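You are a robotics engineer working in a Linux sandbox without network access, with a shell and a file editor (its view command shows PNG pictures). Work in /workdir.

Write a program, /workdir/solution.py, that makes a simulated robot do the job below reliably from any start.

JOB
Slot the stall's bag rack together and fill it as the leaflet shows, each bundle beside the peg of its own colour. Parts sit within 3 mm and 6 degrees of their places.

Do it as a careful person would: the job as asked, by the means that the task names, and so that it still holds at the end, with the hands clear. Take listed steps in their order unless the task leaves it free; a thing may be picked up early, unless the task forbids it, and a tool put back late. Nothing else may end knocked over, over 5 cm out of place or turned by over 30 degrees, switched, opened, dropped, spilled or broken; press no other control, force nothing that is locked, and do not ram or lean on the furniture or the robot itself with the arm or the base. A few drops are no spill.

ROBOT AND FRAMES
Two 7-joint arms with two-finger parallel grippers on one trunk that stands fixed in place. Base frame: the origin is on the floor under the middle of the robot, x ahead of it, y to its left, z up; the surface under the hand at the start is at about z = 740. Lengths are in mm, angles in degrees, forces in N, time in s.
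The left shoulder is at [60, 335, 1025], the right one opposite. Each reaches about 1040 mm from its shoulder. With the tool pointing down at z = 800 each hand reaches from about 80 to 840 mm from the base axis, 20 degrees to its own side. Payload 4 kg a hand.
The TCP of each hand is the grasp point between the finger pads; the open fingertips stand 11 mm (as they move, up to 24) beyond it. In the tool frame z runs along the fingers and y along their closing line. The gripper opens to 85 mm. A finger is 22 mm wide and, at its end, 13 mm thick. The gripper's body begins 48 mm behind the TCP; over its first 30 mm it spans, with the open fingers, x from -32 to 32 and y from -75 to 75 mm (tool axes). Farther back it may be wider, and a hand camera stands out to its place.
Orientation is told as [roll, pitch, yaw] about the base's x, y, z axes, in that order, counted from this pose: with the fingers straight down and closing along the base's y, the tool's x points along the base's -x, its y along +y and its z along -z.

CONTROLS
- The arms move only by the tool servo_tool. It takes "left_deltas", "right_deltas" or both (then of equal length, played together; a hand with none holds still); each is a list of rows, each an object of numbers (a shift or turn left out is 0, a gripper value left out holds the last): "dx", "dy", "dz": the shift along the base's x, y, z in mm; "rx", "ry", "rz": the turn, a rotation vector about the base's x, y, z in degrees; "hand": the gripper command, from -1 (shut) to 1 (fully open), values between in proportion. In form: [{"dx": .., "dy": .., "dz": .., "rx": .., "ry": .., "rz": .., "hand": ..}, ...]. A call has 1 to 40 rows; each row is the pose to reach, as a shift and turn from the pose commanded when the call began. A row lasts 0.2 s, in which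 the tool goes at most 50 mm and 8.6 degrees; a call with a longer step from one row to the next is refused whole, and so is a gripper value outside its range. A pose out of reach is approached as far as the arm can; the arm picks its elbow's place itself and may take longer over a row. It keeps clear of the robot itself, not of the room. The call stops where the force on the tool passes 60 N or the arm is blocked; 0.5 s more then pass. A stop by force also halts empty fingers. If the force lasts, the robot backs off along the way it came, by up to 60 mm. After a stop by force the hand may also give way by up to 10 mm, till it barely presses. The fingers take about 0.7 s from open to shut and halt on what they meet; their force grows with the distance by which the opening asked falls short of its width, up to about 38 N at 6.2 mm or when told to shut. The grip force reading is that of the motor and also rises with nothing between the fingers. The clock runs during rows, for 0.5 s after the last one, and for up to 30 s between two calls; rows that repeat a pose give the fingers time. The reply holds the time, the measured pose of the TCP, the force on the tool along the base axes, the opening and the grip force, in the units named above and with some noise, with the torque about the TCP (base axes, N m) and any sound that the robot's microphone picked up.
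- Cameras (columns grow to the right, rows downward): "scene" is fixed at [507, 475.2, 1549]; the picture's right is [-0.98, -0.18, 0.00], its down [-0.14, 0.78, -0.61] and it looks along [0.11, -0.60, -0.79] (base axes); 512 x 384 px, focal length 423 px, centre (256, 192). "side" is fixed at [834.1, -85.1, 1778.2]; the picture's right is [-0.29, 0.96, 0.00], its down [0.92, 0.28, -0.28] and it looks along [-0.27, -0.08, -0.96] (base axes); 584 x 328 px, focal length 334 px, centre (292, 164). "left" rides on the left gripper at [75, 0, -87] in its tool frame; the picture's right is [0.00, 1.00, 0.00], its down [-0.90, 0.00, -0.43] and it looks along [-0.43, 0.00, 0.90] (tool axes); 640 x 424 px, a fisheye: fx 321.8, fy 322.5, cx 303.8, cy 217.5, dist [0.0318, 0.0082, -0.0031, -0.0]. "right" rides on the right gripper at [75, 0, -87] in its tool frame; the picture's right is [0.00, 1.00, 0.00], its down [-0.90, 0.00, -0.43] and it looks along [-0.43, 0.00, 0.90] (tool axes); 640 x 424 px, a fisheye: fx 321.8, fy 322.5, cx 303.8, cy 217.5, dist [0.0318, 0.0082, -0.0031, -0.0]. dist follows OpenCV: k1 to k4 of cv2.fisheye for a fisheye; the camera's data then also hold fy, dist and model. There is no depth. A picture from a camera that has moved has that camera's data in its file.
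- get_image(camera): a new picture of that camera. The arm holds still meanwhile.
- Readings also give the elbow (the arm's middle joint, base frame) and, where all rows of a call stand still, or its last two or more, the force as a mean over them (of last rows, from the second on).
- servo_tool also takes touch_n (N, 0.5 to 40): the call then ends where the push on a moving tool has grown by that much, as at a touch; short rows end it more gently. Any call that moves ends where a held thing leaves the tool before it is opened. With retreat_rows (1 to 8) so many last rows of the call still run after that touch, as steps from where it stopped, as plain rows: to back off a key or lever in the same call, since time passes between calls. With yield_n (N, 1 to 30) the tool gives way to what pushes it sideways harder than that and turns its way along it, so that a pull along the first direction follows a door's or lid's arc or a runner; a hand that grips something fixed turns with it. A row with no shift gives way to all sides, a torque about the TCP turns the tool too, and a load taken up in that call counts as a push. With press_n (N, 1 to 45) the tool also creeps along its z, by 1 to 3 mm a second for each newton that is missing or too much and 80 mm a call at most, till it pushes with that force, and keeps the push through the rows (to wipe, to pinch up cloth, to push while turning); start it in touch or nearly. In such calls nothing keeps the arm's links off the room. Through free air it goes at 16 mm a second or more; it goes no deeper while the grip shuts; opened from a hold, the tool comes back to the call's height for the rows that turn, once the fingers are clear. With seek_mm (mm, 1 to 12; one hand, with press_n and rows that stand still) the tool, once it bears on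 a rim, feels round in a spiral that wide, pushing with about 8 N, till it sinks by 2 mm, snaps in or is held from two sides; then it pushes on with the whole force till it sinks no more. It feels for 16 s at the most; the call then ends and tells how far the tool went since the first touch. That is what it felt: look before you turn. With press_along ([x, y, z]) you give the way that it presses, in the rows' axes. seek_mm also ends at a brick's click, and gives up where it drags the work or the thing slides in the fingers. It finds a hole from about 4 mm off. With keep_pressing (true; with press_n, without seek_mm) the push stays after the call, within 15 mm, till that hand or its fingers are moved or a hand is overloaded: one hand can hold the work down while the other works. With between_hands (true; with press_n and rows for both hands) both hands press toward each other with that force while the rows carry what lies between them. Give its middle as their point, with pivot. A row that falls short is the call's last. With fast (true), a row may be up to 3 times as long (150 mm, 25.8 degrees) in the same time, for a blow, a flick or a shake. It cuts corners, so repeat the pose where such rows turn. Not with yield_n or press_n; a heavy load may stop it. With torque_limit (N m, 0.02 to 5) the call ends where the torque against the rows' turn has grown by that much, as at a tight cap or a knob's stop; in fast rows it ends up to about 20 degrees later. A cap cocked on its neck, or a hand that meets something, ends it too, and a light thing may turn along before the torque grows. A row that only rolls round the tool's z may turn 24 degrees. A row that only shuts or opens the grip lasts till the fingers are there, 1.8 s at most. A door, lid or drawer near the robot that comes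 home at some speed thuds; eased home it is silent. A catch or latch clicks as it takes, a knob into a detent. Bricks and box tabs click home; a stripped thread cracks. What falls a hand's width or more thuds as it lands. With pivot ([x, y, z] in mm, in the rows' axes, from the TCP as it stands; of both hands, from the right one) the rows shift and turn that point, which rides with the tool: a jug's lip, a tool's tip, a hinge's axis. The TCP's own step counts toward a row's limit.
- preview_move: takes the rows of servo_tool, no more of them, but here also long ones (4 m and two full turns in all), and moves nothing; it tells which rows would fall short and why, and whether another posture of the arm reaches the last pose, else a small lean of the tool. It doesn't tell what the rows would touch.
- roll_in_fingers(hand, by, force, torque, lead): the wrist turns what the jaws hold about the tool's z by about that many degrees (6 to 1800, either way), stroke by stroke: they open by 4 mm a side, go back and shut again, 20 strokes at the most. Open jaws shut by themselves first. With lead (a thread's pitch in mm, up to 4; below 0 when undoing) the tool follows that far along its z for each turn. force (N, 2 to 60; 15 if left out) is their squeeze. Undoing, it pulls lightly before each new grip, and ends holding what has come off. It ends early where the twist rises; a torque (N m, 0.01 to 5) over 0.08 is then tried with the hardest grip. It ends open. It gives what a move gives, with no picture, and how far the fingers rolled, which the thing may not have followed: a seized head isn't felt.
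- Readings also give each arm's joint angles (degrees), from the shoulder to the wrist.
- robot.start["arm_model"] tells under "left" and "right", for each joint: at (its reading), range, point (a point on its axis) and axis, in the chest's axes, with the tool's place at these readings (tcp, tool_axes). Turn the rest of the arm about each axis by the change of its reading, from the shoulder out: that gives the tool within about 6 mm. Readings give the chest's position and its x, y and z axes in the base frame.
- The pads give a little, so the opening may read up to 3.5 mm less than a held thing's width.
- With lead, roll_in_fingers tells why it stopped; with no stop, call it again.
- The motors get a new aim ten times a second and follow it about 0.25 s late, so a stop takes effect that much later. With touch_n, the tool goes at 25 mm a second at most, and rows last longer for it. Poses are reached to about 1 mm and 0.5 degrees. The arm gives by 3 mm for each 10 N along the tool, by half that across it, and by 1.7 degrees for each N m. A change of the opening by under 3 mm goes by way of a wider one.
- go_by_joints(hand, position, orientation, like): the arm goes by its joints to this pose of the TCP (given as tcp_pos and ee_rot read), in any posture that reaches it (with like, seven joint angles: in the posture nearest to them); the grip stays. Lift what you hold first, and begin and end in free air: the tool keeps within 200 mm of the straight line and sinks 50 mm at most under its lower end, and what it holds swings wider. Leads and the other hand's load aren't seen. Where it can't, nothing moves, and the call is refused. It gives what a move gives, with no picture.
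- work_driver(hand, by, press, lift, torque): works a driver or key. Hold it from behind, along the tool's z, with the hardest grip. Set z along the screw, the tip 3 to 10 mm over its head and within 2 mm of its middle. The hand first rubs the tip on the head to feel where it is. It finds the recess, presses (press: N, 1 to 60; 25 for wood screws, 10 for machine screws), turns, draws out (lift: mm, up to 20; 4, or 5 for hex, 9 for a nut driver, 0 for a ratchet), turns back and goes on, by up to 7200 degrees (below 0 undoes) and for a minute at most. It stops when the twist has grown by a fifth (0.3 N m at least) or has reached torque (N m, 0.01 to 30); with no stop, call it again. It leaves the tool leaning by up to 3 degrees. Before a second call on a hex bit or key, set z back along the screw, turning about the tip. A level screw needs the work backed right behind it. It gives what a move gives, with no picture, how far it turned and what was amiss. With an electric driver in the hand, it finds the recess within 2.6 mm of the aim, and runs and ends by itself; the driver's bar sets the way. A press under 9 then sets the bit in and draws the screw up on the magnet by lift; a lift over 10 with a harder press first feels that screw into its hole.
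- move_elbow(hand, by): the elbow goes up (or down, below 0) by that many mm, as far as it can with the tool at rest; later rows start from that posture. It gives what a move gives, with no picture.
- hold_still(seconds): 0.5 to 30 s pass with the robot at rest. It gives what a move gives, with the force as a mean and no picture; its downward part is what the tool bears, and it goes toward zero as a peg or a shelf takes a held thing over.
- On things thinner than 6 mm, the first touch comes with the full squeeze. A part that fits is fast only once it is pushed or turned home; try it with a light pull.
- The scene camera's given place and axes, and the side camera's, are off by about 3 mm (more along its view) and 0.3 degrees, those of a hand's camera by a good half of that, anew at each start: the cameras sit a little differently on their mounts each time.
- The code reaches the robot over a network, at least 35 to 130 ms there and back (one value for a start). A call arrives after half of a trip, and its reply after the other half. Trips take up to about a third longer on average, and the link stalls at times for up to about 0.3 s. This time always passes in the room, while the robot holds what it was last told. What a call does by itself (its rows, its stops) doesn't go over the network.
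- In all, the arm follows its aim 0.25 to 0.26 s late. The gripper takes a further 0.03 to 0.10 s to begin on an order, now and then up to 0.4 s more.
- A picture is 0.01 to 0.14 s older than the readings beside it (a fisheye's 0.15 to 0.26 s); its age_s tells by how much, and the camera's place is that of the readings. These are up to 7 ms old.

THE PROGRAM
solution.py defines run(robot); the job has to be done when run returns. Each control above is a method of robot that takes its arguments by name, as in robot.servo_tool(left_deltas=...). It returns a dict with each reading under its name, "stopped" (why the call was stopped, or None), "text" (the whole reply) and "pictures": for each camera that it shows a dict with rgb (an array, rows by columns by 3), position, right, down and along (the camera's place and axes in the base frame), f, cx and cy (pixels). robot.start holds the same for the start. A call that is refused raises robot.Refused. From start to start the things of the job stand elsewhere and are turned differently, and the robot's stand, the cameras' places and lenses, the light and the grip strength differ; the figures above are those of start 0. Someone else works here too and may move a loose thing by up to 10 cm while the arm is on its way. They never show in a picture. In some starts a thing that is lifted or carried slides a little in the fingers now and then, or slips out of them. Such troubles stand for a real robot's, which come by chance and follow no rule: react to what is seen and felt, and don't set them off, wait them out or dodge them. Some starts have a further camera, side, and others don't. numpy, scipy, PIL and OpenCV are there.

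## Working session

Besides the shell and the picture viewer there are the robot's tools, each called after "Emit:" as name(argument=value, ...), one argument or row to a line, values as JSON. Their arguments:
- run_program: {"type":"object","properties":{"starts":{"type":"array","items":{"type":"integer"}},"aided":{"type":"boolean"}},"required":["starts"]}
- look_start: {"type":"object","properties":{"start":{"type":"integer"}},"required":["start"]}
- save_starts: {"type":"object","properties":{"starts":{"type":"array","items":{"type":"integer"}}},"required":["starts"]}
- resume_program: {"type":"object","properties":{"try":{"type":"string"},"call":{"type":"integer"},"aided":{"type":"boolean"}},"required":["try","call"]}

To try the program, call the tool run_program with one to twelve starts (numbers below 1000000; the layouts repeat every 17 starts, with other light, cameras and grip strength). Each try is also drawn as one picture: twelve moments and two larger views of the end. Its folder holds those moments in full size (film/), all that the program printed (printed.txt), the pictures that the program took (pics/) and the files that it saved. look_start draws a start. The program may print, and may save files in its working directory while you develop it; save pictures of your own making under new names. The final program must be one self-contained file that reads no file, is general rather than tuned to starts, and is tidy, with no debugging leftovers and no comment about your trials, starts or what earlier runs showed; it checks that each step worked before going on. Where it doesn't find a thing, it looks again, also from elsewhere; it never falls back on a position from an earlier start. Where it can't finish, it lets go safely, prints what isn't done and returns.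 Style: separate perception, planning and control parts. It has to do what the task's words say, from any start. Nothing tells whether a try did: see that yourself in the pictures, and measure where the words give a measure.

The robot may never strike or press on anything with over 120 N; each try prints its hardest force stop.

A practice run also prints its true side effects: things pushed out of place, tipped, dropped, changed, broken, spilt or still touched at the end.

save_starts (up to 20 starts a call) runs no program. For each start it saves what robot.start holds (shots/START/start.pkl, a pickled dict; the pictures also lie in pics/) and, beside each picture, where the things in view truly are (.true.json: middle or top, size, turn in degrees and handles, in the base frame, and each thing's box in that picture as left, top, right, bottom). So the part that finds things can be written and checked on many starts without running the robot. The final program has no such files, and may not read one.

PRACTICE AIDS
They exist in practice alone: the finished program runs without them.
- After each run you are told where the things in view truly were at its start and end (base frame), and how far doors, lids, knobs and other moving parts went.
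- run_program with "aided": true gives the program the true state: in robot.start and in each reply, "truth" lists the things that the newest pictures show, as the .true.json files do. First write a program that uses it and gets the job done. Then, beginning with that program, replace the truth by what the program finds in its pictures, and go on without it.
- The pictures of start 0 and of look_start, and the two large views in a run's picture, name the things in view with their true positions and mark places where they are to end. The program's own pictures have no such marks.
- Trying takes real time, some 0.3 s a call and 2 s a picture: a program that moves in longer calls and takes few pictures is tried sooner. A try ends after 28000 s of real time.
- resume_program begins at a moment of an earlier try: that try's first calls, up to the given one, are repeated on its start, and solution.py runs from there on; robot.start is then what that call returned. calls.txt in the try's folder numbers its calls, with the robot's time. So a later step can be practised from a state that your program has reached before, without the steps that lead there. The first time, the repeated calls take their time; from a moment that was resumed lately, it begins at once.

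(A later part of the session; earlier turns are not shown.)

```bash
cd /workdir; sed -n 331,644p src/55_plan.py
```

```text
        def at(place, arm, picking):
            return self.options(part, place, arm, picking, ignored)

        def hop(source, target):
            found = []
            for arm in self.arms:
                pick_costs, picks = at(source, arm, True)
                if np.isfinite(pick_costs).any():
                    put_costs, puts = at(target, arm, False)
                    costs = pick_costs + put_costs + grasps.costs + self.wear(part, arm, grasps.poses)
                    g = costs.argmin()
                    found.append(Move(part, arm, grasps.poses[g], grasps.width, costs[g], picks[g], target, puts[g]))
            return cheapest(found)

        def best_chain(source, onward):
            return min(([move, *rest] for target, rest in onward if (move := hop(source, target))),
                       key=cost_of, default=None)

        if part.place.awry or not any(np.isfinite(at(part.place, arm, True)[0]).any() for arm in self.arms):
            return self.rescue(part, ignored)
        onward = [(place, []) for place in stops[-1]]
        for places in stops[-2::-1]:
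            if (chain := best_chain(part.place, onward)) and cost_of(chain) < 45:
                return chain
            onward += [(place, chain) for place in places if (chain := best_chain(place, onward))]
        return best_chain(part.place, onward) or self.rescue(part, ignored)

    def rescues(self, part):
        """The grasps for a fallen part; those with no width leave it unknown how the part is then held."""
        scene = self.scene
        return RESCUES[part.shape] + (snatches(scene.pose(part.place), scene.frames['rack']) if part.shape is PEG else [])

    def rescue(self, part, ignored):
        """A chain that takes a part up by any grasp from which there is a way on, or else snatches it."""
        found = []
        for grasps, arm in itertools.product(self.rescues(part), self.arms):
            costs, picks = self.options(part, part.place, arm, True, ignored, grasps)
            costs += grasps.costs + self.wear(part, arm, grasps.poses)
            costs += [100 if not grasps.width else 0 if usual(pose) else 6 for pose in grasps.poses]
            found += [Move(part, arm, grasps.poses[g], grasps.width, costs[g], picks[g])
                      for g in np.flatnonzero(np.isfinite(costs))]
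        places, best = found and self.destinations(part), None
        for move in sorted((move for move in found if move.width), key=lambda move: move.cost)[:60]:
            if best and best[1].cost < 60 and move.cost > best[0].cost + 3:
                break
            if onward := self.onward(part, move.arm, move.grasp, move.width, places=places):
                to_rack = not onward.target or onward.target.frame == 'rack'
                onward.cost += 50 * (part.shape not in (BUNDLE, PEG) and part in self.scene.due() and not to_rack)
                best = min(best, [move, onward], key=cost_of)
        snatch = cheapest(move for move in found if not move.width)
        return best or (snatch and [snatch])

    def slides(self, part):
        """The free ways along which a part could be slid, each with the more cost the less it opens the part up."""
        scene, pose = self.scene, self.scene.pose(part.place)
        body, others = part.shape.boxes.at(pose), scene.obstacles([part]).near(place_of(pose), 450)
        tools = [(gripper_boxes(grasps.openings[0]), (pose @ grasps.poses)[(pose @ grasps.poses)[:, 2, 2] < -0.5])
                 for grasps in self.rescues(part)]
        stride = sum(len(poses) for _, poses in tools) // 150 + 1
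        lengthwise = yaw_of(pose @ turn(Y, 90 * (part.shape in (PEG, POST))))
        runs = np.arange(0.0, 50 + 0.8 * part.shape.size.max(), 5.0)
        found = []
        for heading in range(0, 360, 15):
            moves = np.array([shift(*apply(turn(Z, lengthwise + heading), run * X)) for run in runs])
            gaps = body.gaps(moves, others, 2.0)
            free = (gaps > min(gaps[0], 0) - 3) & (scene.room_at(place_of(moves @ pose)) > 25)
            ways = []
            for move in moves[np.minimum.accumulate(free) & (runs > 15)][::-3]:
                count = sum(np.sum(hand.gaps(move @ poses[::stride], others, 3.0) > 2) for hand, poses in tools if len(poses))
                ways.append((40 / (count + 1) + length(place_of(move)) / 25 + 3 * (heading % 180 > 0), place_of(move)))
            found += sorted(ways, key=lambda way: way[0])[:2]
        return sorted(found, key=lambda way: way[0])

    def shove(self, part):
        """A chain of one move, in which the shut fingers slide a fallen part out of a corner."""
        scene, pose = self.scene, self.scene.pose(part.place)
        if not (part.place.awry or part.shape is PEG and (part.place.frame == 'table' or pose[2, 2] < 0.9)):
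            return None
        others, hand, found = scene.obstacles([part]).near(place_of(pose), 450), gripper_boxes(0, APPROACH), []
        for (cost, slide), drag in itertools.product(self.slides(part), (False, True)):
            if found and cost + 14 * drag > cheapest(found).cost:
                continue
            starts, run = nudges(part.shape, pose, unit(slide), others, drag), slide + RUN_UP * unit(slide) * (not drag)
            paths = np.array([shift(*share * run) for share in np.linspace(0, 1, int(length(run) / 12) + 2)])[:, None] @ starts
            gaps = hand.gaps(paths.reshape(-1, 4, 4), others, 10.0).reshape(paths.shape[:2]).min(0)
            aside = length(np.cross(apply(starts, [finger_reach(0) * Z])[:, 0] - place_of(pose), unit(slide)))
            for arm in self.arms if len(starts) else ():
                costs = (cost + 14 * drag + aside / 8 + clearance_cost(gaps) / 2 + angle(starts[:, :3, 2], -Z) / 15
                         + 2 * self.wear(part, arm, inv(pose) @ starts))
                costs[arm.margin(paths).min(0) < 1] = np.inf
                if np.isfinite(costs.min()):
                    found.append(Move(part, arm, inv(pose) @ starts[costs.argmin()], 0.0, costs.min(), slide=run, drag=drag))
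        return [cheapest(found)] if found else None

    def destinations(self, part):
        """The seats and the stops that a held part may be taken to, as lists of places, best first."""
        return [[seat] for seat in self.seats(part) if part in self.scene.due()], self.stops_for(part)[::-1]

    def onward(self, part, arm, grasp, width, regrip=False, places=None):
        """Where a held part can go: to its seat, to a stop, or to either of them by way of the other hand."""
        held = GRASPS[part.shape].only(grasp, width)
        seats, stops = places or self.destinations(part)
        to_seat, to_stop = (self.set_down, seats), (self.set_down, stops)
        by_hand = (self.hand_over, seats + stops)
        if by_stem(part, grasp):
            ways = [by_hand]
        elif part.shape is PEG:
            ways = [to_seat, to_stop][::-1 if regrip else 1] + [(self.lend, seats + stops)]
        elif regrip or not usual(grasp):
            ways = [to_stop, by_hand, to_seat] if regrip or part.shape is BUNDLE else [by_hand, to_stop, to_seat]
        else:
            ways = [to_seat, to_stop, by_hand] if part.shape is BUNDLE else [to_seat, (self.hand_over, seats), to_stop, by_hand]
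        return next((move for way, choices in ways for places in choices if (move := way(part, arm, held, places))), None)

    def set_down(self, part, arm, held, places):
        """The best move of a held part to one of some places, but for those where that has failed twice."""
        failed = [move.target for move in self.failures[part, arm] if move.target and not move.pick]
        found = [(*self.options(part, place, arm, False, grasps=held), place) for place in places
                 if sum(distance(place.local, target.local) < 1 for target in failed) < 2]
        return cheapest(Move(part, arm, held.poses[0], held.width, costs[0], None, place, puts[0])
                        for costs, puts, place in found)

    def other(self, arm):
        return self.arms[arm is self.arms[0]]

    def takings(self, part, giver, held, grasps, extra):
        """The other arm's best ways to take a held part over in mid-air, as moves and the numbers of their grasps."""
        taker, opening = self.other(giver), grasps.openings[-1]
        giving = (gripper_boxes(held.width) + gripper_boxes(held.width + held.play, APPROACH)).at(held.poses[0])
        costs = np.tile(extra + grasps.costs + self.wear(part, taker, grasps.poses), len(grasps.symmetries))
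        tools, live = (grasps.symmetries[:, None] @ grasps.poses).reshape(-1, 4, 4), np.isfinite(costs)
        gaps = np.minimum(gripper_boxes(opening, MEETING_APPROACH).gaps(tools[live], giving, 30.0),
                          gripper_boxes(opening).gaps(tools[live] @ shift(z=-MEETING_APPROACH), giving, 80.0) - 40)
        costs[live] += clearance_cost((gaps - 5) / 2.5) + 3 * abs(tools[live, :3, 1] @ held.poses[0, :3, 1])
        for index in np.argsort(costs)[:8]:
            if np.isfinite(costs[index]) and (pose := self.meeting(giver, held.poses[0], taker, tools[index])) is not None:
                turned, g = divmod(index, len(grasps.poses))
                yield Move(part, taker, grasps.poses[g], grasps.width, costs[index] + 22,
                           Option(pose @ grasps.symmetries[turned], opening, 0.0), offer=pose @ held.poses[0]), g

    @lru_cache(64)
    def puts(self, part, place, arm):
        return self.options(part, place, arm, False)

    def hand_over(self, part, giver, held, places):
        """The other arm's move that takes a held part over and brings it to one of some places."""
        found = [self.puts(part, place, self.other(giver)) for place in places]
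        put_costs = np.array([costs for costs, _ in found])
        for move, g in self.takings(part, giver, held, GRASPS[part.shape], put_costs.min(0)) if places else ():
            best = put_costs[:, g].argmin()
            move.target, move.put = places[best], found[best][1][g]
            return move
        return None

    def lend(self, peg, giver, held, places):
        """The other arm's move that holds a peg by its stem, so that the giver can take it anew to one of some places."""
        for move, _ in self.takings(peg, giver, held, STEM_GRASPS, 0):
            back = self.hand_over(peg, move.arm, STEM_GRASPS.only(move.grasp, move.width), places)
            move.cost += back.cost if back else np.inf
            return cheapest([move])
        return None

    def meeting(self, giver, giving, taker, taking):
        """A pose for a part in mid-air at which both arms reach their grasps on it; None if there is none."""
        across = apply(giving, -giver.hand * Z) - apply(taking, -taker.hand * Z)
        poses = MEETINGS @ turn(swing(giver.sign * across, Y)) @ shift(*-place_of(giving + taking) / 2)
        merits = np.min([arm.margin(poses @ grasp @ shift(z=-back)) for arm, grasp in ((giver, giving), (taker, taking))
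                         for back in (0, MEETING_APPROACH)], 0)
        merits = np.where(merits > 12, np.minimum(merits, 70), -np.inf)
        merits -= 40 * np.maximum((poses @ giving)[:, 2, 2], (poses @ taking)[:, 2, 2])
        body = gripper_boxes(85, APPROACH).at(giving) + gripper_boxes(85, MEETING_APPROACH).at(taking)
        best = np.argsort(-merits)[:200]
        best = best[np.isfinite(merits[best]) & (body.gaps(poses[best], self.scene.obstacles(), 60.0) > 45)]
        return poses[best[0]] if len(best) and length(across) > 230 else None

    def free_places(self, part, yaws):
        """For each arm and yaw, the two nearest places on the bare table that have room round them."""
        scene = self.scene
        points, room = scene.table
        here = place_of(scene.pose(part.place) if part.place else scene.frames['rack'])
        obstacles = scene.boxes([part])
        if part.shape is BUNDLE:
            busy = [PEG.boxes.at(scene.pose(peg.place)) for peg in scene.all(PEG) if peg.place]
            busy += [scene.FIXTURES[name].boxes.at(scene.frames[name]) for name in ('rack', 'stand')]
            obstacles += sum(busy, Boxes()).grown(65)
        rest = shift(z=PEG.RADIUS) @ turn(Y, 90) if part.shape is PEG else shift(z=part.shape.size[2] / 2)
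        spots = points[(room > 30) & (points[:, :2] % 10 == 0).all(1)]
        spots = spots[np.argsort(length(spots - here))]
        found = []
        for yaw, arm in itertools.product(yaws, self.arms):
            poses = np.tile(level(0, 0, 0, yaw) @ rest, (len(spots), 1, 1))
            poses[:, :3, 3] += spots
            above = np.tile(turn(Z, 180) @ DOWN, (len(spots), 1, 1))
            above[:, :3, 3] = spots + 140 * Z
            poses = poses[arm.margin(above) > 0]
            poses = poses[scene.room_at(apply(poses, part.shape.boxes.corners())).min(1) > 12]
            poses = poses[part.shape.boxes.gaps(poses, obstacles, 80.0) > (70 if part.shape is PEG else 28)]
            for _ in range(2):
                found += [Place('table', pose) for pose in poses[:1]]
                poses = poses[(length(place_of(poses)[:, None] - place_of(poses[:1])) > 70).all(1)]
        return found

    def last_resort(self, arm, load, width):
        """A tool pose, fingers down, that lays a load on the roomiest bit of table within reach."""
        points, room = self.scene.table
        room = np.minimum(room, self.scene.boxes().distances(points).min(1))
        poses = np.tile(turn(Z, 180) @ DOWN, (len(points), 1, 1))
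        corners = apply(poses[0], (load + gripper_boxes(width)).corners())
        poses[:, :3, 3] = points - [*apply(poses[0], place_of(load.poses[0]))[:2], corners[:, 2].min()]
        return poses[np.argmax(np.minimum(room, 170) + np.minimum(arm.margin(shift(z=100) @ poses) - 20, 0) * 10)]

    def stops_for(self, part):
        """Where a part can be set down to be gripped anew, as lists in the order in which it would pass them."""
        scene = self.scene
        bare = not any(other.seat or scene.on_rack(other) for other in scene.parts if other is not part)
        if part.shape is PEG:
            return [scene.vacant([Place('bar', shift(x, 0, PEG.HALF), SOCKET_DEPTH, True) for x in BAR_HOLES])]
        if part.shape is BUNDLE:
            on_base = [Place('rack', level(0, y, BUNDLE.size[2] / 2)) for y in (-50, 0)]
            return [on_base if bare else [], self.free_places(part, (0, 90))]
        if part.shape is POST:
            return [scene.vacant([Place('bar', post_in_bar(np.eye(4), x), SOCKET_DEPTH) for x in BAR_POSTS])]
        height = STAND_FLOOR + part.shape.size[2] / 2
        slots = STAND_SLOTS if part.shape is SIGN else STAND_SLOTS[1:-1]      # one of the end slots is narrower
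        return [scene.vacant([Place('stand', shift(0, y, height), STAND.size[2] - STAND_FLOOR) for y in slots])]

    def chain(self, part, stops):
        """The moves that bring a part to one of the last stops, led by any that clear bundles out of its way."""
        best = self.moves(part, stops)
        if cost_of(best) < 40 * len(best or ()):
            return best
        here = place_of(self.scene.pose(part.place))
        loose = [other for other in self.scene.all(BUNDLE) if other is not part and other.place and not other.seat
                 and BUNDLE.boxes.at(self.scene.pose(other.place)).distances(here[None]).min() < 110]
        aside = {other: self.moves(other, self.stops_for(other)) for other in loose}
        for count in (1, 2, 3):
            for blockers in itertools.combinations([other for other in loose if aside[other]], count):
                if rest := self.moves(part, stops, blockers):
                    best = min(best, [move for other in blockers for move in aside[other]] + rest, key=cost_of)
        return best

    def seats(self, part):
        """A part's open seats that nothing lies on; the farthest is to be filled first, so as not to hide the others."""
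        scene = self.scene
        strays = scene.boxes([part, *scene.FIXTURES, *(other for other in scene.parts if other.seat)])
        seats = [seat for seat in scene.open_seats(part)
                 if part.shape.boxes.gaps(shift(z=seat.depth / 2)[None] @ scene.pose(seat), strays)[0] > -2]
        return sorted(seats, key=lambda seat: -round(scene.pose(seat)[0, 3] / 30))

    def to_seat(self, part):
        seats = self.seats(part)
        return self.chain(part, [*self.stops_for(part), seats[:1]]) if seats else None

    def to_stop(self, part):
        return self.chain(part, self.stops_for(part))

    def next_move(self):
        """What to do next, by the leaflet's order; None if there is no way on.

        Fallen things are first taken up and stray ones taken off the rack, and lying pegs are stood in the bar while
        the bare base still leaves room to turn them.
        """
        scene = self.scene
        loose = [part for part in scene.parts if part.place and not part.seat and self.tries(part) < self.MOST_TRIES]
        todo = [part for part in loose if part in scene.due()]
        on_rack = [part for part in loose if scene.on_rack(part)]
        strays = [part for part in loose if part.place.awry or (part in on_rack and part not in todo)]
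        lying = [part for part in loose if part.shape is PEG and scene.pose(part.place)[2, 2] < 0.9
                 and self.tries(part) < 3 and not any(other.seat for other in scene.parts)]
        ready = [part for part in todo if part not in strays]
        for plan, parts in [(self.to_stop, strays), (self.to_stop, lying),
                            (self.to_seat, [part for part in ready if part in on_rack]), (self.shove, on_rack),
                            *((self.to_seat, [part]) for part in ready if part.shape is BUNDLE),
                            (self.to_seat, ready), (self.shove, todo), (self.shove, strays)]:
            if chain := min(map(plan, parts), key=cost_of, default=None):
                return chain[0]
        return None

    def lookouts(self, hands, eyes, spot):
        """Poses that see a spot from one of some eye points, best first, for hands given with their arms and poses."""
        obstacles = self.scene.obstacles() + Boxes.spanning((0, 1500, -1500, 1500, TABLE, TABLE + 150))
        target, found = np.r_[spot[:2], TABLE + 50], []
        for (hand, arm, present), eye in itertools.product(hands, eyes):
            poses = poses_seeing(eye, target)
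            poses = poses[arm.margin(poses) > 15]
            poses = poses[gripper_boxes(85).gaps(poses, obstacles, 40.0) > 30]
            if len(poses):
                effort = (length(place_of(poses - present)) / 1500 + length((poses - present)[:, :3, 0]) / 8
                          + np.maximum(60 - arm.margin(poses), 0) / 200 - arm.sign * spot[1] / 500
                          + length(eye - eyes.mean(0)) / 300)
                found.append((effort.min(), hand, poses[effort.argmin()]))
        return [(hand, pose) for _, hand, pose in sorted(found, key=lambda entry: entry[0])]

    def watchposts(self, arm, present, part, pose, tool, working):
        """Poses from which an idle hand's camera adds most to the working hand's own view of a part, best first."""
        blockers = self.scene.boxes([part]) + working
        target = place_of(pose) - 0.3 * part.shape.size[2] * Z
        freedoms = sliding_freedoms(inv(tool) @ pose)
        own = insight(part.shape, pose, place_of(tool @ CAMERA_MOUNT), blockers, freedoms) + 0.05 * np.eye(freedoms.sum())
        obstacles = self.scene.obstacles() + Boxes.spanning((0, 1500, -1500, 1500, TABLE, TABLE + 110))
        swept = sum((working.at(shift(z=z)) for z in (-110, -55, 15)), Boxes())
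        body, found = gripper_boxes(85), []
        choices = [poses_seeing(eye, target) for eye in eyes_round(target, 320, (30, 45, 58))]
        for poses in [present[None][in_view(present[None], target)], *choices]:
            poses = poses[arm.margin(poses) > 20]
            poses = poses[body.gaps(poses, obstacles, 40.0) > 30]
            poses = poses[arm.gaps(poses, body, swept) > 50]
            if len(poses):
                seen = insight(part.shape, pose, place_of(poses[0] @ CAMERA_MOUNT), blockers, freedoms)
                effort = (length(place_of(poses - present)) / 1500 + length((poses - present)[:, :3, 0]) / 8
                          + np.maximum(60 - arm.margin(poses), 0) / 200)
                merit = np.log(np.linalg.eigvalsh(own + seen)[0]) - effort.min() + 0.3 * (effort.min() < 0.02)
                found.append((merit, poses[effort.argmin()]))
        return [pose for _, pose in sorted(found, key=lambda entry: -entry[0])]
```

```bash
cd /workdir; cat src/60_control.py src/45_observe.py
```

```text
# ======================================================================================================
# Control
# ======================================================================================================

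class Setback(Exception):
    """A step did not work out; the job plans anew."""


class Lost(Setback):
    """Something is not where it was thought to be; the job looks over the table before it plans anew."""


class Hand:
    """One hand: its readings, its camera, what it holds and its basic moves."""

    def __init__(self, robot, side):
        self.robot, self.side, self.readings = robot, side, robot.start
        self.arm = Arm(side, robot.start['arm_model'][side], np.array(robot.start['chest position']))
        self.mount = CAMERA_MOUNT
        self.other = None
        self.part = None
        self.grip = np.eye(4)         # the held part's pose in the tool frame
        self.span = 0.0               # the held part's width between the pads
        self.pose = self.measured()   # the tool's pose, as a blend of what was commanded and what was read
        self.gain = 1.0               # the share of the last reading in that blend

    def reading(self, name):
        return np.array(self.readings[f'{self.side}_{name}'], float)

    def measured(self):
        roll, pitch, yaw = self.reading('ee_rot')
        return shift(*self.reading('tcp_pos')) @ turn(Z, yaw) @ turn(Y, pitch) @ turn(X, roll) @ DOWN

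    @property
    def width(self):
        return float(self.reading('width'))

    @property
    def spin(self):
        return -self.arm.sign * self.reading('joint angles')[6]

    def holds(self, span, spare=np.inf):
        """Whether the opening fits something of this width between the pads."""
        return span > 0 and -min(3.5, 0.6 * span) < self.width - span < spare

    def take(self, part, grasp, span, pose):
        """Note that the pads have closed on a part, which they square up, from a pose in which it was last seen."""
        grip = inv(grasp)
        self.part, self.span = part, span
        self.grip = grip @ twist(sliding_freedoms(grip) * untwist(grasp @ inv(self.pose) @ pose))
        part.place, part.seat, part.held = None, None, True

    def load(self):
        """The held part in the tool frame."""
        return self.part.shape.boxes.at(self.grip) if self.part else Boxes()

    def body(self, width=None):
        return gripper_boxes(width or self.width) + self.load()

    def boxes(self):
        """The room that the hand and its arm take up."""
        elbow, wrist = self.reading('elbow'), apply(self.pose, -self.arm.hand * Z)
        return (gripper_boxes(self.width).at(self.pose) + Boxes.bar(wrist, elbow, 45)
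                + Boxes.bar(elbow, self.arm.shoulder, 50))

    def shot_of(self, picture):
        return Shot(picture, self.boxes().grown(1.0) + self.other.boxes(), self.pose @ self.mount)

    def look(self):
        return self.shot_of(self.robot.get_image(camera=self.side)['pictures'][self.side])

    def servo(self, poses, opening=None, **options):
        """Play poses as the rows of one call; tells whether the hand got to the last of them."""
        start, rows = self.pose, []
        for pose in poses:
            six = np.r_[place_of(pose) - place_of(start), untwist(pose @ inv(start))[3:]]
            rows.append(dict(zip(('dx', 'dy', 'dz', 'rx', 'ry', 'rz'), np.round(six, 3).tolist())))
            if opening is not None:
                rows[-1]['hand'] = float(np.clip(opening / 42.5 - 1, -1, 1))
        self.readings = self.other.readings = self.robot.servo_tool(**{f'{self.side}_deltas': rows}, **options)
        missed = untwist(inv(poses[-1]) @ self.measured())
        if self.readings['stopped'] or length(missed[:3]) > 5: print('   servo', self.side, missed.round(1), self.reading('wrist_force'), (self.readings['stopped'] or '')[:90])  # DBG
        free = not self.readings['stopped'] and 'press_n' not in options
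        arrived = free and length(missed[:3]) < 7 and length(missed[3:]) < 3
        doubt = self.gain + 0.05 + 1.7 * min(distance(start, poses[-1]) / 80, 1)
        self.gain = doubt / (doubt + 1) if arrived else 1.0
        self.pose = poses[-1] @ twist(self.gain * missed)
        return arrived

    @property
    def wound_up(self):
        """Whether the shoulder is turned the other way round, where its first joint soon runs out of range."""
        first, second = self.reading('joint angles')[:2]
        return abs(first) > 95 or second < -30

    def swing_to(self, goal):
        """Go to a pose by the joints, and take the usual posture there."""
        self.readings = self.other.readings = self.robot.go_by_joints(
            hand=self.side, position=place_of(goal).tolist(), like=[-15, 15, 0, 95, 0, 70, 0],
            orientation=Rotation.from_matrix((goal @ DOWN)[:3, :3]).as_euler('xyz', degrees=True).tolist())
        self.pose, self.gain = self.measured(), 1.0
        print('   unwound', self.side, self.reading('joint angles'), self.readings['stopped'])  # DBG

    def follow(self, legs, opening=None, mm=40.0, degrees=7.0, **options):
        """Follow finely sampled paths one after the other, coming to rest between them."""
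        rows, last = [], self.pose
        for leg in legs:
            if distance(last, leg[-1]) > 0.05 or turned_between(np.array([last, *leg])).sum() > 0.05:
                rows += [*resample(np.array([last, *leg]), mm, degrees), leg[-1]]
                last = leg[-1]
        rows = np.array([*rows, last])
        turned = turned_between(np.array([self.pose, *rows])).cumsum()
        calls = np.maximum(np.arange(len(rows)) // 40, 0) if turned[-1] < 150 else (turned // 140).astype(int)
        parts = [piece for call in np.unique(calls)
                 for piece in np.array_split(rows[calls == call], (np.sum(calls == call) + 39) // 40)]
        return all(self.servo(piece, opening, **options) for piece in parts)

    def glide(self, goal, **options):
        """Go straight to a pose nearby."""
        return self.follow([self.arm.pulled_in(line(self.pose, goal))], **options)

    def feel(self, goal, force, mm=5.0):
        """Go straight to a pose, gently, unless something pushes back with this force."""
        return self.glide(goal, mm=mm, degrees=2.0, touch_n=force)

    def rise(self, by, force=15.0):
        return self.feel(shift(z=by) @ self.pose, force)

    def advance(self, by, force=15.0, mm=5.0):
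        """Go along the fingers, or back if by is negative."""
        return self.feel(self.pose @ shift(z=by), force, mm)

    def seek(self, radius):
        """Feel round on a rim for the way in, and push down."""
        self.servo([self.pose] * 3, press_n=11.0, press_along=[0, 0, -1], seek_mm=radius)

    def open(self, width):
        self.servo([self.pose] * 2, width)

    def shut(self):
        self.open(0.0)


class Observer:
    """Keeps the scene in step with what the pictures show."""

    def __init__(self, scene):
        self.scene = scene

    def refit(self, name, shots, spans=(6.0,), support=0.3):
        """Fit a fixture near its known pose; tells whether it is there."""
        scene = self.scene
        model, blockers = scene.model(name), scene.boxes([name, *scene.fast(name)])
        if match := best_of([settle(model, scene.frames[name], shots, blockers, span) for span in spans], support, 40):
            scene.frames[name] = match.pose
        return match is not None

    def find_rack(self, shots):
        """Look for the base, and for the leaflet behind it; tells whether the base's place is known."""
        frames = self.scene.frames
        if not ('rack' in frames and self.refit('rack', shots, (6.0, 16.0), 0.6)) and (match := find_base(shots, WORKSPACE)):
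            frames['rack'] = match.pose
        if 'rack' in frames and 'leaflet' not in frames and (match := find_leaflet(shots, frames['rack'])):
            frames['leaflet'] = match.pose
        return 'rack' in frames

    def tie(self, shots):
        """The shots with their cameras moved a little, so that they agree with all that is known of the table."""
        tied = []
        for shot in shots:
            model = assembly([(shape, inv(shot.pose) @ pose) for shape, pose in self.scene.things()])
            guess = sweep(model, shot.pose, [shot], (0, 0, 0, 0.6, 0.6, 0), (1, 1, 1, 0.2, 0.2, 1))
            match = fit(model, guess, [shot], np.array([1, 1, 1, 0.2, 0.2, 0.2]), reaches=(3, 2, 1.5), prior=shot.pose)
            tied.append(shot.moved(shot.pose @ inv(match.pose)) if match.holds(0.4, 60) else shot)
        return tied

    def recheck(self, shots):
        """See which of the loose things are still in their places."""
        scene = self.scene
        for name in ('bar', 'stand'):
            if name in scene.frames and not self.refit(name, shots, (6.0, 16.0)):
                scene.forget(name)
        loose = [part for part in scene.parts if part.place and (not part.seat or part.shape in (POST, SIGN))]
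        for part in [part for part in loose if not self.confirm(part, shots)]:
            scene.lose(part)

    def find_missing(self, shots):
        """Look for what has no place, standing as it would: the plates to the left of the rack, the bar to its right."""
        scene = self.scene
        x, y, _ = place_of(scene.middle())
        for part in scene.missing(BUNDLE):
            match = find_upright_bundle(part.colour, shots, WORKSPACE, scene.boxes())
            if match and (part.last is None or match.holds(0.6)):
                part.place = scene.place_at(part, match.pose)
        if 'bar' not in scene.frames and (match := find_bar(shots, (x - 280, x + 400, y - 560, y - 100), scene.boxes())):
            scene.frames['bar'] = match.pose
        if 'bar' in scene.frames:
            self.find_posts(shots)
        self.find_plates(shots, (x - 280, x + 300, y + 100, y + 460))
        for part in scene.missing(PEG):
            if (match := self.locate_fallen(part, shots)) and match.holds(0.65, 40):
                part.place = scene.place_at(part, match.pose)

    def locate_fallen(self, part, shots):
        """The best match for a part in any pose, however poor; None if nothing speaks for one."""
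        scene = self.scene
        if part.shape is PEG:
            return find_peg(part.colour, shots, WORKSPACE, scene.boxes(), scene.lookalikes(part), part.last is not None)
        underside = BASE, shift(z=-BASE_HEIGHT) @ scene.frames['rack']
        return find_in_any_pose(part.shape, part.colour, shots, assembly([*scene.things([part]), underside]))

    def find_fallen(self, part, shots, closer):
        """Look for a part in any pose, given closer shots of a likely spot; it may even have dropped into its seat."""
        scene = self.scene
        match = self.locate_fallen(part, shots + closer)
        if match and match.holds(0.58 if part.shape is PEG else 0.66, 40):
            part.place = scene.place_at(part, match.pose)
            for seat in scene.open_seats(part) if part in scene.due() else ():
                if distance(scene.pose(seat), match.pose) < 6 and match.pose[2, 2] > 0.99:
                    self.check_place(part, seat, shots + closer)
        return match

    def find_posts(self, shots):
        scene = self.scene
        for place in scene.vacant([Place('bar', post_in_bar(np.eye(4), x), SOCKET_DEPTH) for x in BAR_POSTS]):
            for part in scene.missing(POST)[:1]:
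                if settle(POST, scene.pose(place), shots, scene.boxes(), 4.0).holds(0.4 if part.last is None else 0.65):
                    part.place = place
                    self.refit('bar', shots)

    def find_plates(self, shots, area):
        scene, found = self.scene, []
        for shape in (SIDE, SIGN, WALL):
            stored = [scene.pose(part.place) for part in scene.plates() if part.place and not part.seat]
            yaws = yaw_of(stored[0]) + np.arange(-4.0, 5.0) if stored else np.arange(0, 180, 2.0)
            if parts := [part for part in scene.missing(shape) if part.last is None]:
                blockers = scene.boxes(['stand'])
                for part, match in zip(parts, find_stored_plates(shape, parts[0].colour, len(parts), shots, area,
                                                                 blockers, yaws)):
                    part.place = Place('table', match.pose)
                    found.append(part)
        if found and 'stand' not in scene.frames:
            first = scene.pose(found[0].place)
            x, y, _ = apply(inv(first), [place_of(scene.pose(part.place)) for part in found]).T
            middle = apply(first, (np.median(x), (y.min() + y.max()) / 2, 0))
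            scene.frames['stand'] = level(*middle[:2], TABLE, yaw_of(first))
            self.refit('stand', shots, (6.0, 24.0))
        for part in found:
            part.place = scene.place_at(part, scene.pose(part.place))

    def match_part(self, part, pose, shots, slack, span=5.0):
        """Fit a part that rests near a pose; span widens the search along its loose freedoms first."""
        blockers = self.scene.boxes([part])
        if part.shape is PEG:
            view = PegView(part.colour, place_of(pose), shots, blockers, self.scene.lookalikes(part))
            blob = view.fit(pose, np.r_[abs(pose[:3, :3]) @ slack[:3], slack[3:5]])
            outlines = [fit(PEG, guess, shots, slack, blockers, prior=pose) for guess in (pose, blob.pose)]
            return (best_of(outlines, 0.55) or blob) if blob.holds(0.6, 20) else None
        spans = np.where(slack >= 2, span * np.array([1, 1, 1, 0.6, 0.6, 0.6]), 0.0)
        guess = sweep(part.shape, pose, shots, spans, np.maximum(spans / 6, 0.5), blockers)
        return best_of([fit(part.shape, guess, shots, slack, blockers, (3, 2, 1.5))], 0.4)

    def confirm(self, part, shots):
        """Refine the place of a part that should be at rest where it was last seen; tells whether it may be there."""
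        scene = self.scene
        pose, guesses, span = scene.pose(part.place), [np.eye(4)], 5.0
        if part.place.awry:
            slack, span = np.array([2, 2, 2, 1, 1, 1]), 3.0
        elif part.shape is PEG:
            slack = np.array([4, 4, 0.5, 0, 0, 0]) if abs(pose[2, 2]) > 0.95 else np.array([0.7, 4, 4, 15, 1, 0])
        elif part.shape is POST:
            slack = np.array([3, 3, 0.5, 0.5, 0.5, 1.5])
        elif part.shape is BUNDLE:
            slack = np.array([4, 3, 0.5, 0.3, 0.3, 2])
        else:
            slack, foot = np.array([4, 3, 0.5, 1.5, 0.3, 2]), shift(z=8 - part.shape.size[2] / 2)
            guesses += [foot @ turn(X, lean) @ inv(foot) for lean in (-10, -5, 5, 10) if len(shots) > 1]
        matches = [self.match_part(part, pose @ guess, shots, slack, span) for guess in guesses]
        match = best_of([match for match in matches if match], 0.55 if part.place.awry and len(shots) > 1 else 0.4)
        print('   confirm', part, match and (round(match.support, 2), match.count, untwist(inv(pose) @ match.pose).round(1)))  # DBG
        if match and not part.seat:
            part.place = scene.place_at(part, match.pose)
        return match is not None or not (part.place.awry and len(shots) > 1 or self.in_sight(part, pose, shots))

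    def in_sight(self, part, pose, shots):
        blockers = self.scene.boxes([part])
        return any(len(edges_in_sight(part.shape, pose, shot, blockers))
                   > 0.35 * len(part.shape.edges(apply(inv(pose), shot.eye))) for shot in shots)

    def check_place(self, part, place, shots, support=0.4):
        """Measure a part at a place; it counts as seated only if it sits as it should. Tells whether it is there."""
        scene = self.scene
        meant = scene.pose(place)
        match = self.match_part(part, meant, shots, np.array([3, 1.9, 1.9, 1.9, 1.9, 1.9]))
        if match is None or match.support < support:
            return False
        if part.last is not None and part.shape in (SIDE, POST, SIGN):
            match.pose = match.pose @ way_round(part.shape, match.pose, shots, scene.boxes([part]), -3 if part.shape is POST else 5)
        error = untwist(inv(meant) @ match.pose)
        print('   verify', part, round(match.support, 2), match.count, error.round(1))  # DBG
        if length(error[:3]) > (4.5 if part.shape in (BUNDLE, PEG) else 3.5) or length(error[3:]) > 5:
            part.place, part.seat = scene.place_at(part, match.pose), None
            print('OFF', part, error.round(1))  # DBG
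        else:
            part.place = place
            part.seat = place if any(distance(scene.pose(seat), meant) < 1 for seat in seats_for(part)) else None
        return True

    def register(self, name, shots, held):
        """Tie shots to a fixture: the first one gives its pose, and the others' cameras are moved to agree.

        Returns the shots that can be used, or nothing if the first one shows that the fixture is not in its place.
        """
        scene = self.scene
        model, frame, blockers = scene.model(name), scene.frames[name], scene.boxes([name, *scene.fast(name)]) + held
        matches = []
        for shot in shots:
            guess = sweep(model, frame, [shot], (4, 4, 0, 0, 0, 0.6), (0.8, 0.8, 1, 1, 1, 0.3), blockers)
            matches.append(fit(model, guess, [shot], np.array([3, 3, 1, 0.25, 0.25, 0.5]), blockers, (3, 2, 1.5)))
        print('   register', [(round(m.support, 2), m.count, untwist(inv(frame) @ m.pose)[[0, 1, 2, 5]].round(1)) for m in matches])  # DBG
        if matches[0].count < 25:
            return shots
        if not matches[0].holds(0.35):
            return []
        seen = matches[0].pose
        scene.frames[name] = level(*place_of(seen), yaw_of(seen))
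        return [shot.moved(seen @ inv(match.pose)) for shot, match in zip(shots, matches) if match.holds(0.35, 25)]

    def examine(self, part, tool, grip, shots):
        """The pose in the tool frame of a part that may have swung between the pads, whichever way round it is held."""
        shape, blockers = part.shape, self.scene.boxes([part])
        if shape is not PEG:
            pads, closing = shift(z=PAD_DEPTH), grip[:3, abs(grip[1, :3]).argmax()]
            squared = turn(swing(closing, np.sign(closing[1]) * Y))
            guesses = np.array([pads @ turn(Y, degrees) @ lean @ inv(pads) @ grip
                                for degrees in sorted(range(-44, 45, 2), key=abs) for lean in (np.eye(4), squared)])
            scores = edge_scores(shape, tool @ guesses, shots, blockers) - 0.04 * np.linspace(0, 1, len(guesses))
            matches = ways_round(shape, tool @ guesses[scores.argmax()], shots, blockers)
            print('   examine', part, scores.argmax(), *[(round(m.support, 2), m.count, untwist(inv(tool @ grip @ f) @ m.pose).round(1)) for m, f in zip(matches, shape.flips)])  # DBG
            match, flip = max(zip(matches, shape.flips), key=lambda pair: pair[0].support)
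            if match.holds(0.45, 30):
                pose = match.pose @ inv(flip)
                grip = inv(tool) @ pose @ way_round(shape, pose, shots, blockers, 1.5)
        if shape is BUNDLE and grip[2, 2] > 0:
            grip = grip @ turn(X, 180)
        return grip

    def in_hand(self, part, tool, grip, shots):
        """The held part's pose in the tool frame, or None if it can't be made out.

        Between the pads it can only slide and pivot; it is taken to have done so only if that fits clearly better.
        """
        shape, pose, blockers = part.shape, tool @ grip, self.scene.boxes([part])
        free, pads = sliding_freedoms(grip), apply(inv(grip), PAD_DEPTH * Z)
        firm = fit(shape, pose, shots, np.where(free, (0.8, 0.8, 0.8, 0.3, 0.3, 0.3), 0.25), blockers, (3, 2, 1.5))
        sinking = free[:3] * -pose[2, :3]
        guesses = [sweep(shape, pose @ shift(*sunk * sinking), shots, free * 8, np.ones(6), blockers, pads)
                   for sunk in ((0,) if shape is PEG else (0, 14, 28))]
        slid = max((fit(shape, guess, shots, np.where(free, 3.0, 0.25), blockers, (3, 2, 1.5)) for guess in guesses),
                   key=lambda match: match.support * (match.count > 0.6 * firm.count))
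        gain = slid.support - firm.support
        match = best_of([slid if gain > 0.1 and gain * firm.count > 8 else firm], 0.4)
        print('   in hand', part, firm.count, *[(round(m.support, 2), untwist(inv(pose) @ m.pose)[free].round(1)) for m in (firm, slid)], 'SLID' if match is slid else '')  # DBG
        return match and inv(tool) @ match.pose
```

```bash
cd /workdir/dev; cat wrap.py; cat drop.py; cat plan3.py; cat ed.py; cat build.py; df -h /workdir /tmp | cat
```

```text
import pickle, traceback, time
np.set_printoptions(precision=2, suppress=True, linewidth=200)
_run = run
EVENTS = []; CAP = [1400]
def _pack(v, scene):
    if isinstance(v, Shot): return ('shot', v._i, v.pose, v.robot_boxes.poses, v.robot_boxes.halves)
    if isinstance(v, Part): return ('part', scene.parts.index(v))
    if isinstance(v, Boxes): return ('boxes', v.poses, v.halves)
    if isinstance(v, Place): return ('place', dict(v.__dict__))
    if isinstance(v, Match): return ('match', dict(v.__dict__))
    if isinstance(v, Shape): return ('shape', v.name)
    if isinstance(v, list): return ('list', [_pack(x, scene) for x in v])
    return ('raw', copy.deepcopy(v))
def _snap(scene):
    return dict(frames=dict(scene.frames), parts=[(_pack(p.place, scene), _pack(p.seat, scene), p.held) for p in scene.parts], last=[p.last for p in scene.parts])
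def _spy(index):
    init = Shot.__init__
    def shot_init(self, picture, *a, **k):
        init(self, picture, *a, **k); self._i = picture.get('_i')
    Shot.__init__ = shot_init
    depth = [0]
    for name, f in list(vars(Observer).items()):
        if callable(f) and not name.startswith('_'):
            def g(self, *a, _f=f, _n=name, **k):
                e = None
                if depth[0] == 0:
                    e = dict(i=index(), name=_n, args=[_pack(x, self.scene) for x in a], kw={n: _pack(x, self.scene) for n, x in k.items()}, scene=_snap(self.scene))
                    EVENTS.append(e)
                depth[0] += 1
                try: r = _f(self, *a, **k)
                finally: depth[0] -= 1
                if e: e['after'] = _snap(self.scene)
                return r
            setattr(Observer, name, g)
class Recorder:
    def __init__(s, robot):
        s._r = robot; s.start = robot.start; s.Refused = robot.Refused; s.log = []; s.n = 0; s.f = open('log00.pkl', 'wb'); s._add(('start', {}, s._slim(robot.start)))
    def _add(s, e):
        pickle.dump(e, s.f); s.f.flush(); s.log.append(None)
        if s.f.tell() > 30e6: s.n += 1; s.f = open('log%02d.pkl' % s.n, 'wb')
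    def _slim(s, rep):
        for k, p in (rep.get('pictures') or {}).items(): p['_i'] = (len(s.log), k)
        rep = dict(rep)
        if rep.get('pictures'):
            rep['pictures'] = {k: dict(p, rgb=cv2.imencode('.png', np.asarray(p['rgb'], np.uint8), [cv2.IMWRITE_PNG_COMPRESSION, 1])[1]) for k, p in rep['pictures'].items()}
        return rep
    def __getattr__(s, name):
        def call(**kw):
            if len(s.log) > CAP[0]: CAP[0] += 40; raise RuntimeError('STOP')
            rep = getattr(s._r, name)(**kw)
            s._add((name, kw, s._slim(rep)))
            return rep
        return call
def run(robot):
    import builtins
    rec = Recorder(robot); out = open('dbg.txt', 'w')
    _spy(lambda: len(rec.log) - 1)
    def pr(*a, **k):
        builtins.print('[%d]' % (len(rec.log) - 1), *a, file=out, flush=True)
        if not str(a[0]).startswith(('  ', 'MOVE', 'missing')): builtins.print(*a)
    globals()['print'] = pr
    t0 = time.time()
    try:
        _run(rec)
    except Exception:
        pr('CRASH', traceback.format_exc()[-900:])
    finally:
        pr('real', round(time.time() - t0), 'cpu', round(time.process_time()), 'calls', len(rec.log))
        pickle.dump(EVENTS, open('events.pkl', 'wb'))


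import os, random, resource
def _slot():
    try:
        os.makedirs('/tmp/slots', exist_ok=True)
        for i in range(100):
            try: os.mkdir(f'/tmp/slots/{i}'); return i
            except FileExistsError: pass
    except Exception: pass
    return random.randrange(100)
DROP = dict(plan=None, done=0, armed=None)
_pick, _servo = Job.pick, Hand.servo
def pick(self, hand, move):
    DROP['armed'] = None
    _pick(self, hand, move)
    if DROP['plan'] is None:
        DROP['slot'] = _slot(); DROP['plan'] = list(PLANS[DROP['slot'] % len(PLANS)]); print('PLAN', DROP['slot'], DROP['plan'])
    part = move.part; n = sum(bool(p.seat) for p in self.scene.all(part.shape))
    for item in DROP['plan']:
        if item[0] == part.shape.name and n >= item[1] and move.target and any(distance(self.scene.pose(s), self.scene.pose(move.target)) < 1 for s in seats_for(part)):
            DROP['plan'].remove(item); DROP['armed'] = [hand, item[2]]; break
Job.pick = pick
_follow = Hand.follow
def servo(self, poses, opening=None, **options):
    a = DROP['armed']
    if a and a[0] is self and self.part and a[1] >= 1000:
        a[1] -= 1000
        if a[1] < len(poses):
            DROP['armed'] = None; k = a[1]; poses = poses[:k + 3]; start = self.pose; rows = []
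            for j, pose in enumerate(poses):
                six = np.r_[place_of(pose) - place_of(start), untwist(pose @ inv(start))[3:]]
                rows.append(dict(zip(('dx', 'dy', 'dz', 'rx', 'ry', 'rz'), np.round(six, 3).tolist())))
                if j >= k: rows[-1]['hand'] = float(min(1, (self.width + 8) / 42.5 - 1))
            self.readings = self.other.readings = self.robot.servo_tool(**{f'{self.side}_deltas': rows})
            self.pose = self.measured(); self.gain = 1.0
            _servo(self, [self.pose] * 2, 0.0)
            print('DROPPED', self.part, 'row', k)
            return False
        a[1] += 1000 - len(poses)
    return _servo(self, poses, opening, **options)
def follow(self, legs, opening=None, mm=40.0, degrees=7.0, **options):
    a = DROP['armed']
    if a and a[0] is self and self.part and a[1] < 1000 and len(legs) == 3:
        n = 0; last = self.pose
        for leg in legs:
            if distance(last, leg[-1]) > 0.05: n += len(resample(np.array([last, *leg]), mm, degrees)) + 1; last = leg[-1]
        a[1] = 1000 + min(int(a[1] * n), n - 1)
    return _follow(self, legs, opening, mm, degrees, **options)
Hand.servo, Hand.follow = servo, follow
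_run2 = run
def run(robot):
    _run2(robot)
    import builtins; builtins.print('rss', resource.getrusage(resource.RUSAGE_SELF).ru_maxrss // 1024)
PLANS = [[('wall', 4, .55), ('peg', 1, .6), ('post', 1, .8)],
         [('side', 1, .5), ('peg', 3, .75), ('sign', 0, .7)],
         [('wall', 1, .35), ('peg', 0, .5), ('post', 0, .6)],
         [('side', 0, .3), ('peg', 2, .85), ('post', 1, .4)],
         [('wall', 2, .7), ('peg', 2, .35), ('sign', 0, .4)],
         [('wall', 0, .5), ('peg', 1, .9), ('post', 0, .85)],
         [('side', 1, .75), ('peg', 3, .55), ('sign', 0, .9)]]
_next = Planner.next_move; SHOVED = []
def next_move(self):
    for p in self.scene.parts:
        if p.place and not p.seat and p.last is not None and p not in SHOVED and DROP.get('slot', 0) % 7 < 5 and len(SHOVED) < 2:
            SHOVED.append(p); global nudges; keep = nudges; want = (DROP.get('slot', 0) + len(SHOVED)) % 2 == 0
            nudges = lambda shape, pose, way, others, drag: keep(shape, pose, way, others, drag)[:999 * (drag == want)]
            try: chain = self.shove(p)
            finally: nudges = keep
            print('FORCED SHOVE', p, 'drag' if want else 'push', bool(chain))
            if chain: return chain[0]
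    return _next(self)
Planner.next_move = next_move
import sys
def sub(f, a, b, n=1):
    p='/workdir/src/'+f.removesuffix('.py')+'.py'; s=open(p).read()
    assert s.count(a)>=1, (f, a)
    assert n!=1 or s.count(a)==1, ('many', f, a)
    open(p,'w').write(s.replace(a,b))
def between(f, a, b, new):
    """replace from the start of a up to (not including) b"""
    p='/workdir/src/'+f.removesuffix('.py')+'.py'; s=open(p).read()
    i=s.index(a); j=s.index(b,i+1) if b else len(s)
    open(p,'w').write(s[:i]+new+s[j:])
import glob,sys
src=''.join(open(f).read() for f in sorted(glob.glob('/workdir/src/*.py')))
extra=''.join(open(f).read() for f in sys.argv[1:])
open('/workdir/solution.py','w').write(src.rstrip('\n')+'\n'+extra)
open('/workdir/dev/sol.py','w').write(src)
Filesystem      Size  Used Avail Use% Mounted on
/dev/vda        252G  4.2G   77G   6% /
/dev/vda        252G  4.2G   77G   6% /
```

```bash
cd /workdir; cat src/40_scene.py src/00_head.py
```

```text
# ======================================================================================================
# What is known about the table
# ======================================================================================================

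@dataclass(eq=False)
class Place:
    """A place for a part, in one of the scene's frames."""
    frame: str
    local: np.ndarray
    depth: float = 0.0                # how far the part sinks in between other things
    snug: bool = False                # a peg's hole, which takes a firm grip from straight above
    awry: bool = False                # the part has fallen there, and does not stand as such parts do


@dataclass(eq=False)
class Part:
    shape: Shape
    colour: str
    place: Place = None               # None while it is held or lost
    seat: Place = None                # the seat in the rack that it fills
    held: bool = False
    last: np.ndarray = None           # its pose when it was lost

    def __str__(self):
        return f'{self.colour} {self.shape.name}' if self.shape in (PEG, BUNDLE) else self.shape.name


def seats_for(part):
    """The seats in the rack that a part may fill."""
    def seat(x, y, foot, depth):
        middle = -PEG.TIP if part.shape is PEG else part.shape.size[2] / 2
        return Place('rack', level(x, y, foot + middle, 90 * (part.shape is SIDE)), depth, part.shape is PEG)

    if part.shape is SIDE:
        return [seat(x, 0, -SOCKET_DEPTH, SOCKET_DEPTH) for x in (GROOVE_X, -GROOVE_X)]
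    if part.shape is WALL:
        return [seat(0, y, 0, SIDE.size[2] - SOCKET_DEPTH) for y in WALL_Y]
    if part.shape is POST:
        return [seat(x, POST_Y, -SOCKET_DEPTH, SOCKET_DEPTH) for x in (-POST_X, POST_X)]
    if part.shape is SIGN:
        depth = POST_SLOT + SIGN_NOTCH
        return [seat(0, POST_Y, POST.size[2] - SOCKET_DEPTH - depth, depth)]
    y = BAY_Y[COLOURS.index(part.colour)]
    return [seat(PEG_X, y, -SOCKET_DEPTH, SOCKET_DEPTH) if part.shape is PEG else seat(0, y, 0, WALL.size[2])]


class Scene:
    FIXTURES = {'rack': BASE, 'bar': BAR, 'stand': STAND, 'leaflet': LEAFLET}

    def __init__(self):
        self.frames = {'table': np.eye(4)}
        self.parts = ([Part(SIDE, 'teal') for _ in range(2)] + [Part(WALL, 'wood') for _ in WALL_Y]
                      + [Part(PEG, colour) for colour in COLOURS] + [Part(POST, 'wood') for _ in range(2)]
                      + [Part(SIGN, 'orange')] + [Part(BUNDLE, colour) for colour in COLOURS])
        self.table = np.zeros((0, 3)), np.zeros(0)

    def all(self, shape):
        return [part for part in self.parts if part.shape is shape]

    def missing(self, shape):
        return [part for part in self.all(shape) if not part.place and not part.held]

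    def due(self):
        """The parts that the leaflet's present step still asks for."""
        waiting = [part for part in self.parts if not part.seat]
        return [part for part in waiting if part.shape is waiting[0].shape]

    def middle(self):
        """The middle of the base, or of the workspace as long as the base has not been found."""
        if 'rack' not in self.frames:
            return shift(*np.reshape(WORKSPACE, (2, 2)).mean(1), TABLE)
        return BASE.boxes.at(self.frames['rack']).poses[0]

    def on_rack(self, part):
        x, y, _ = apply(inv(self.frames['rack']), place_of(self.pose(part.place))) if part.place else (np.inf,) * 3
        return BASE_OUTLINE[0] < x < BASE_OUTLINE[1] and BASE_OUTLINE[2] < y < BASE_OUTLINE[3]

    def plates(self):
        return [part for part in self.parts if part.shape in (SIDE, WALL, SIGN)]

    def pose(self, place):
        return self.frames[place.frame] @ place.local

    def place_at(self, part, pose):
        """A part's pose as a place: in the frame of the fixture in which it stands, if there is one."""
        shape = part.shape
        lifted = np.array([shift(z=z) @ pose for z in np.arange(0, 3.1, 0.5)])
        pose = lifted[np.argmax(shape.boxes.gaps(lifted, self.floors()) > -0.3)]
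        body, lean = shape.boxes.at(pose), angle(pose[:3, 2], Z)
        bottom = body.heights()[0].min()
        beside = [box.heights()[1][0] for box in self.boxes([part, 'leaflet']).each()
                  if body.gaps(np.eye(4)[None], box)[0] < 5]
        depth = float(np.clip(max(beside, default=0) - bottom, 0, 70))
        upright = shape is PEG or lean < (4 if shape in (POST, BUNDLE) else 12)
        foot = apply(pose, [(0, 0, shape.boxes.heights()[0].min())])
        for name in {PEG: ('rack', 'bar'), POST: ('rack', 'bar'), BUNDLE: ('rack',)}.get(shape, ('stand',)):
            if upright and name in self.frames:
                gap = self.FIXTURES[name].boxes.at(self.frames[name]).distances(foot).min()
                if gap < 3 and (depth > 6 or shape in (PEG, BUNDLE)):
                    return Place(name, inv(self.frames[name]) @ pose, depth)
        standing = shape is PEG or (shape is BUNDLE and upright and bottom < TABLE + 4)
        return Place('table', pose, depth, awry=not standing)

    def lose(self, part, pose=None):
        part.last = self.pose(part.place) if pose is None else pose
        part.place, part.seat, part.held = None, None, False

    def stored(self, name):
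        return [part for part in self.parts if part.place and part.place.frame == name]

    def forget(self, name):
        for part in self.stored(name):
            part.place = None
        del self.frames[name]

    def fast(self, name):
        """The parts that stand in a fixture without play."""
        return [part for part in self.stored(name) if part.shape in (SIDE, WALL, POST) and (part.seat or name == 'bar')]

    def model(self, name):
        """A fixture together with the parts that stand fast in it, as one shape."""
        return assembly([(self.FIXTURES[name], np.eye(4))] + [(part.shape, part.place.local) for part in self.fast(name)])

    def things(self, without=()):
        """The shapes and poses of everything on the table but some parts, or fixtures given by name."""
        return ([(shape, self.frames[name]) for name, shape in self.FIXTURES.items()
                 if name in self.frames and name not in without]
                + [(part.shape, self.pose(part.place)) for part in self.parts if part.place and part not in without])

    def boxes(self, without=()):
        return sum((shape.boxes.at(pose) for shape, pose in self.things(without)), Boxes())

    def room_at(self, spots):
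        """How far spots lie from the table's edge and from anything unknown."""
        points, room = self.table
        cells = np.clip(np.round((spots - points[0])[..., :2] / 5), 0, (points[-1] - points[0])[:2] / 5).astype(int)
        return room.reshape(-1, int(np.ptp(points[:, 0]) / 5) + 1)[cells[..., 1], cells[..., 0]]

    def floors(self):
        return Boxes.spanning((0, 1500, -1500, 1500, TABLE - 100, TABLE)) + self.boxes([*self.parts, 'leaflet'])

    def obstacles(self, without=()):
        """What a hand has to keep clear of; it may come very near to the surfaces that parts rest on."""
        return self.floors().at(shift(z=-1.5)) + self.boxes([*without, 'rack', 'bar', 'stand'])

    def lookalikes(self, peg):
        """The things that show a peg's colour too."""
        others = [part for part in self.parts if part is peg or part.colour != peg.colour]
        return self.boxes([*others, 'rack', 'bar', 'stand']).grown(2.5)

    def vacant(self, places):
        taken = self.boxes(self.FIXTURES)
        return [place for place in places if place.frame in self.frames and taken.distances(place_of(self.pose(place))[None]).min(initial=99) > 5]

    def open_seats(self, part):
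        taken = [other.seat.local for other in self.parts if other.seat and other is not part]
        return [seat for seat in seats_for(part) if all(distance(seat.local, local) > 1 for local in taken)]
"""Assemble the stall's bag rack as its leaflet shows, and fill it.

The leaflet's steps: two slotted sides into the base's grooves, five cross walls onto them, four pegs into
the base, two posts, the sign into the posts, and each bundle beside the peg of its colour.

Lengths are in mm and angles in degrees; a pose is a 4 x 4 matrix in the robot's base frame.
"""
import contextlib
import copy
import itertools
from dataclasses import dataclass
from functools import cache, cached_property, lru_cache

import cv2
import numpy as np
from scipy import ndimage
from scipy.spatial.transform import Rotation
```

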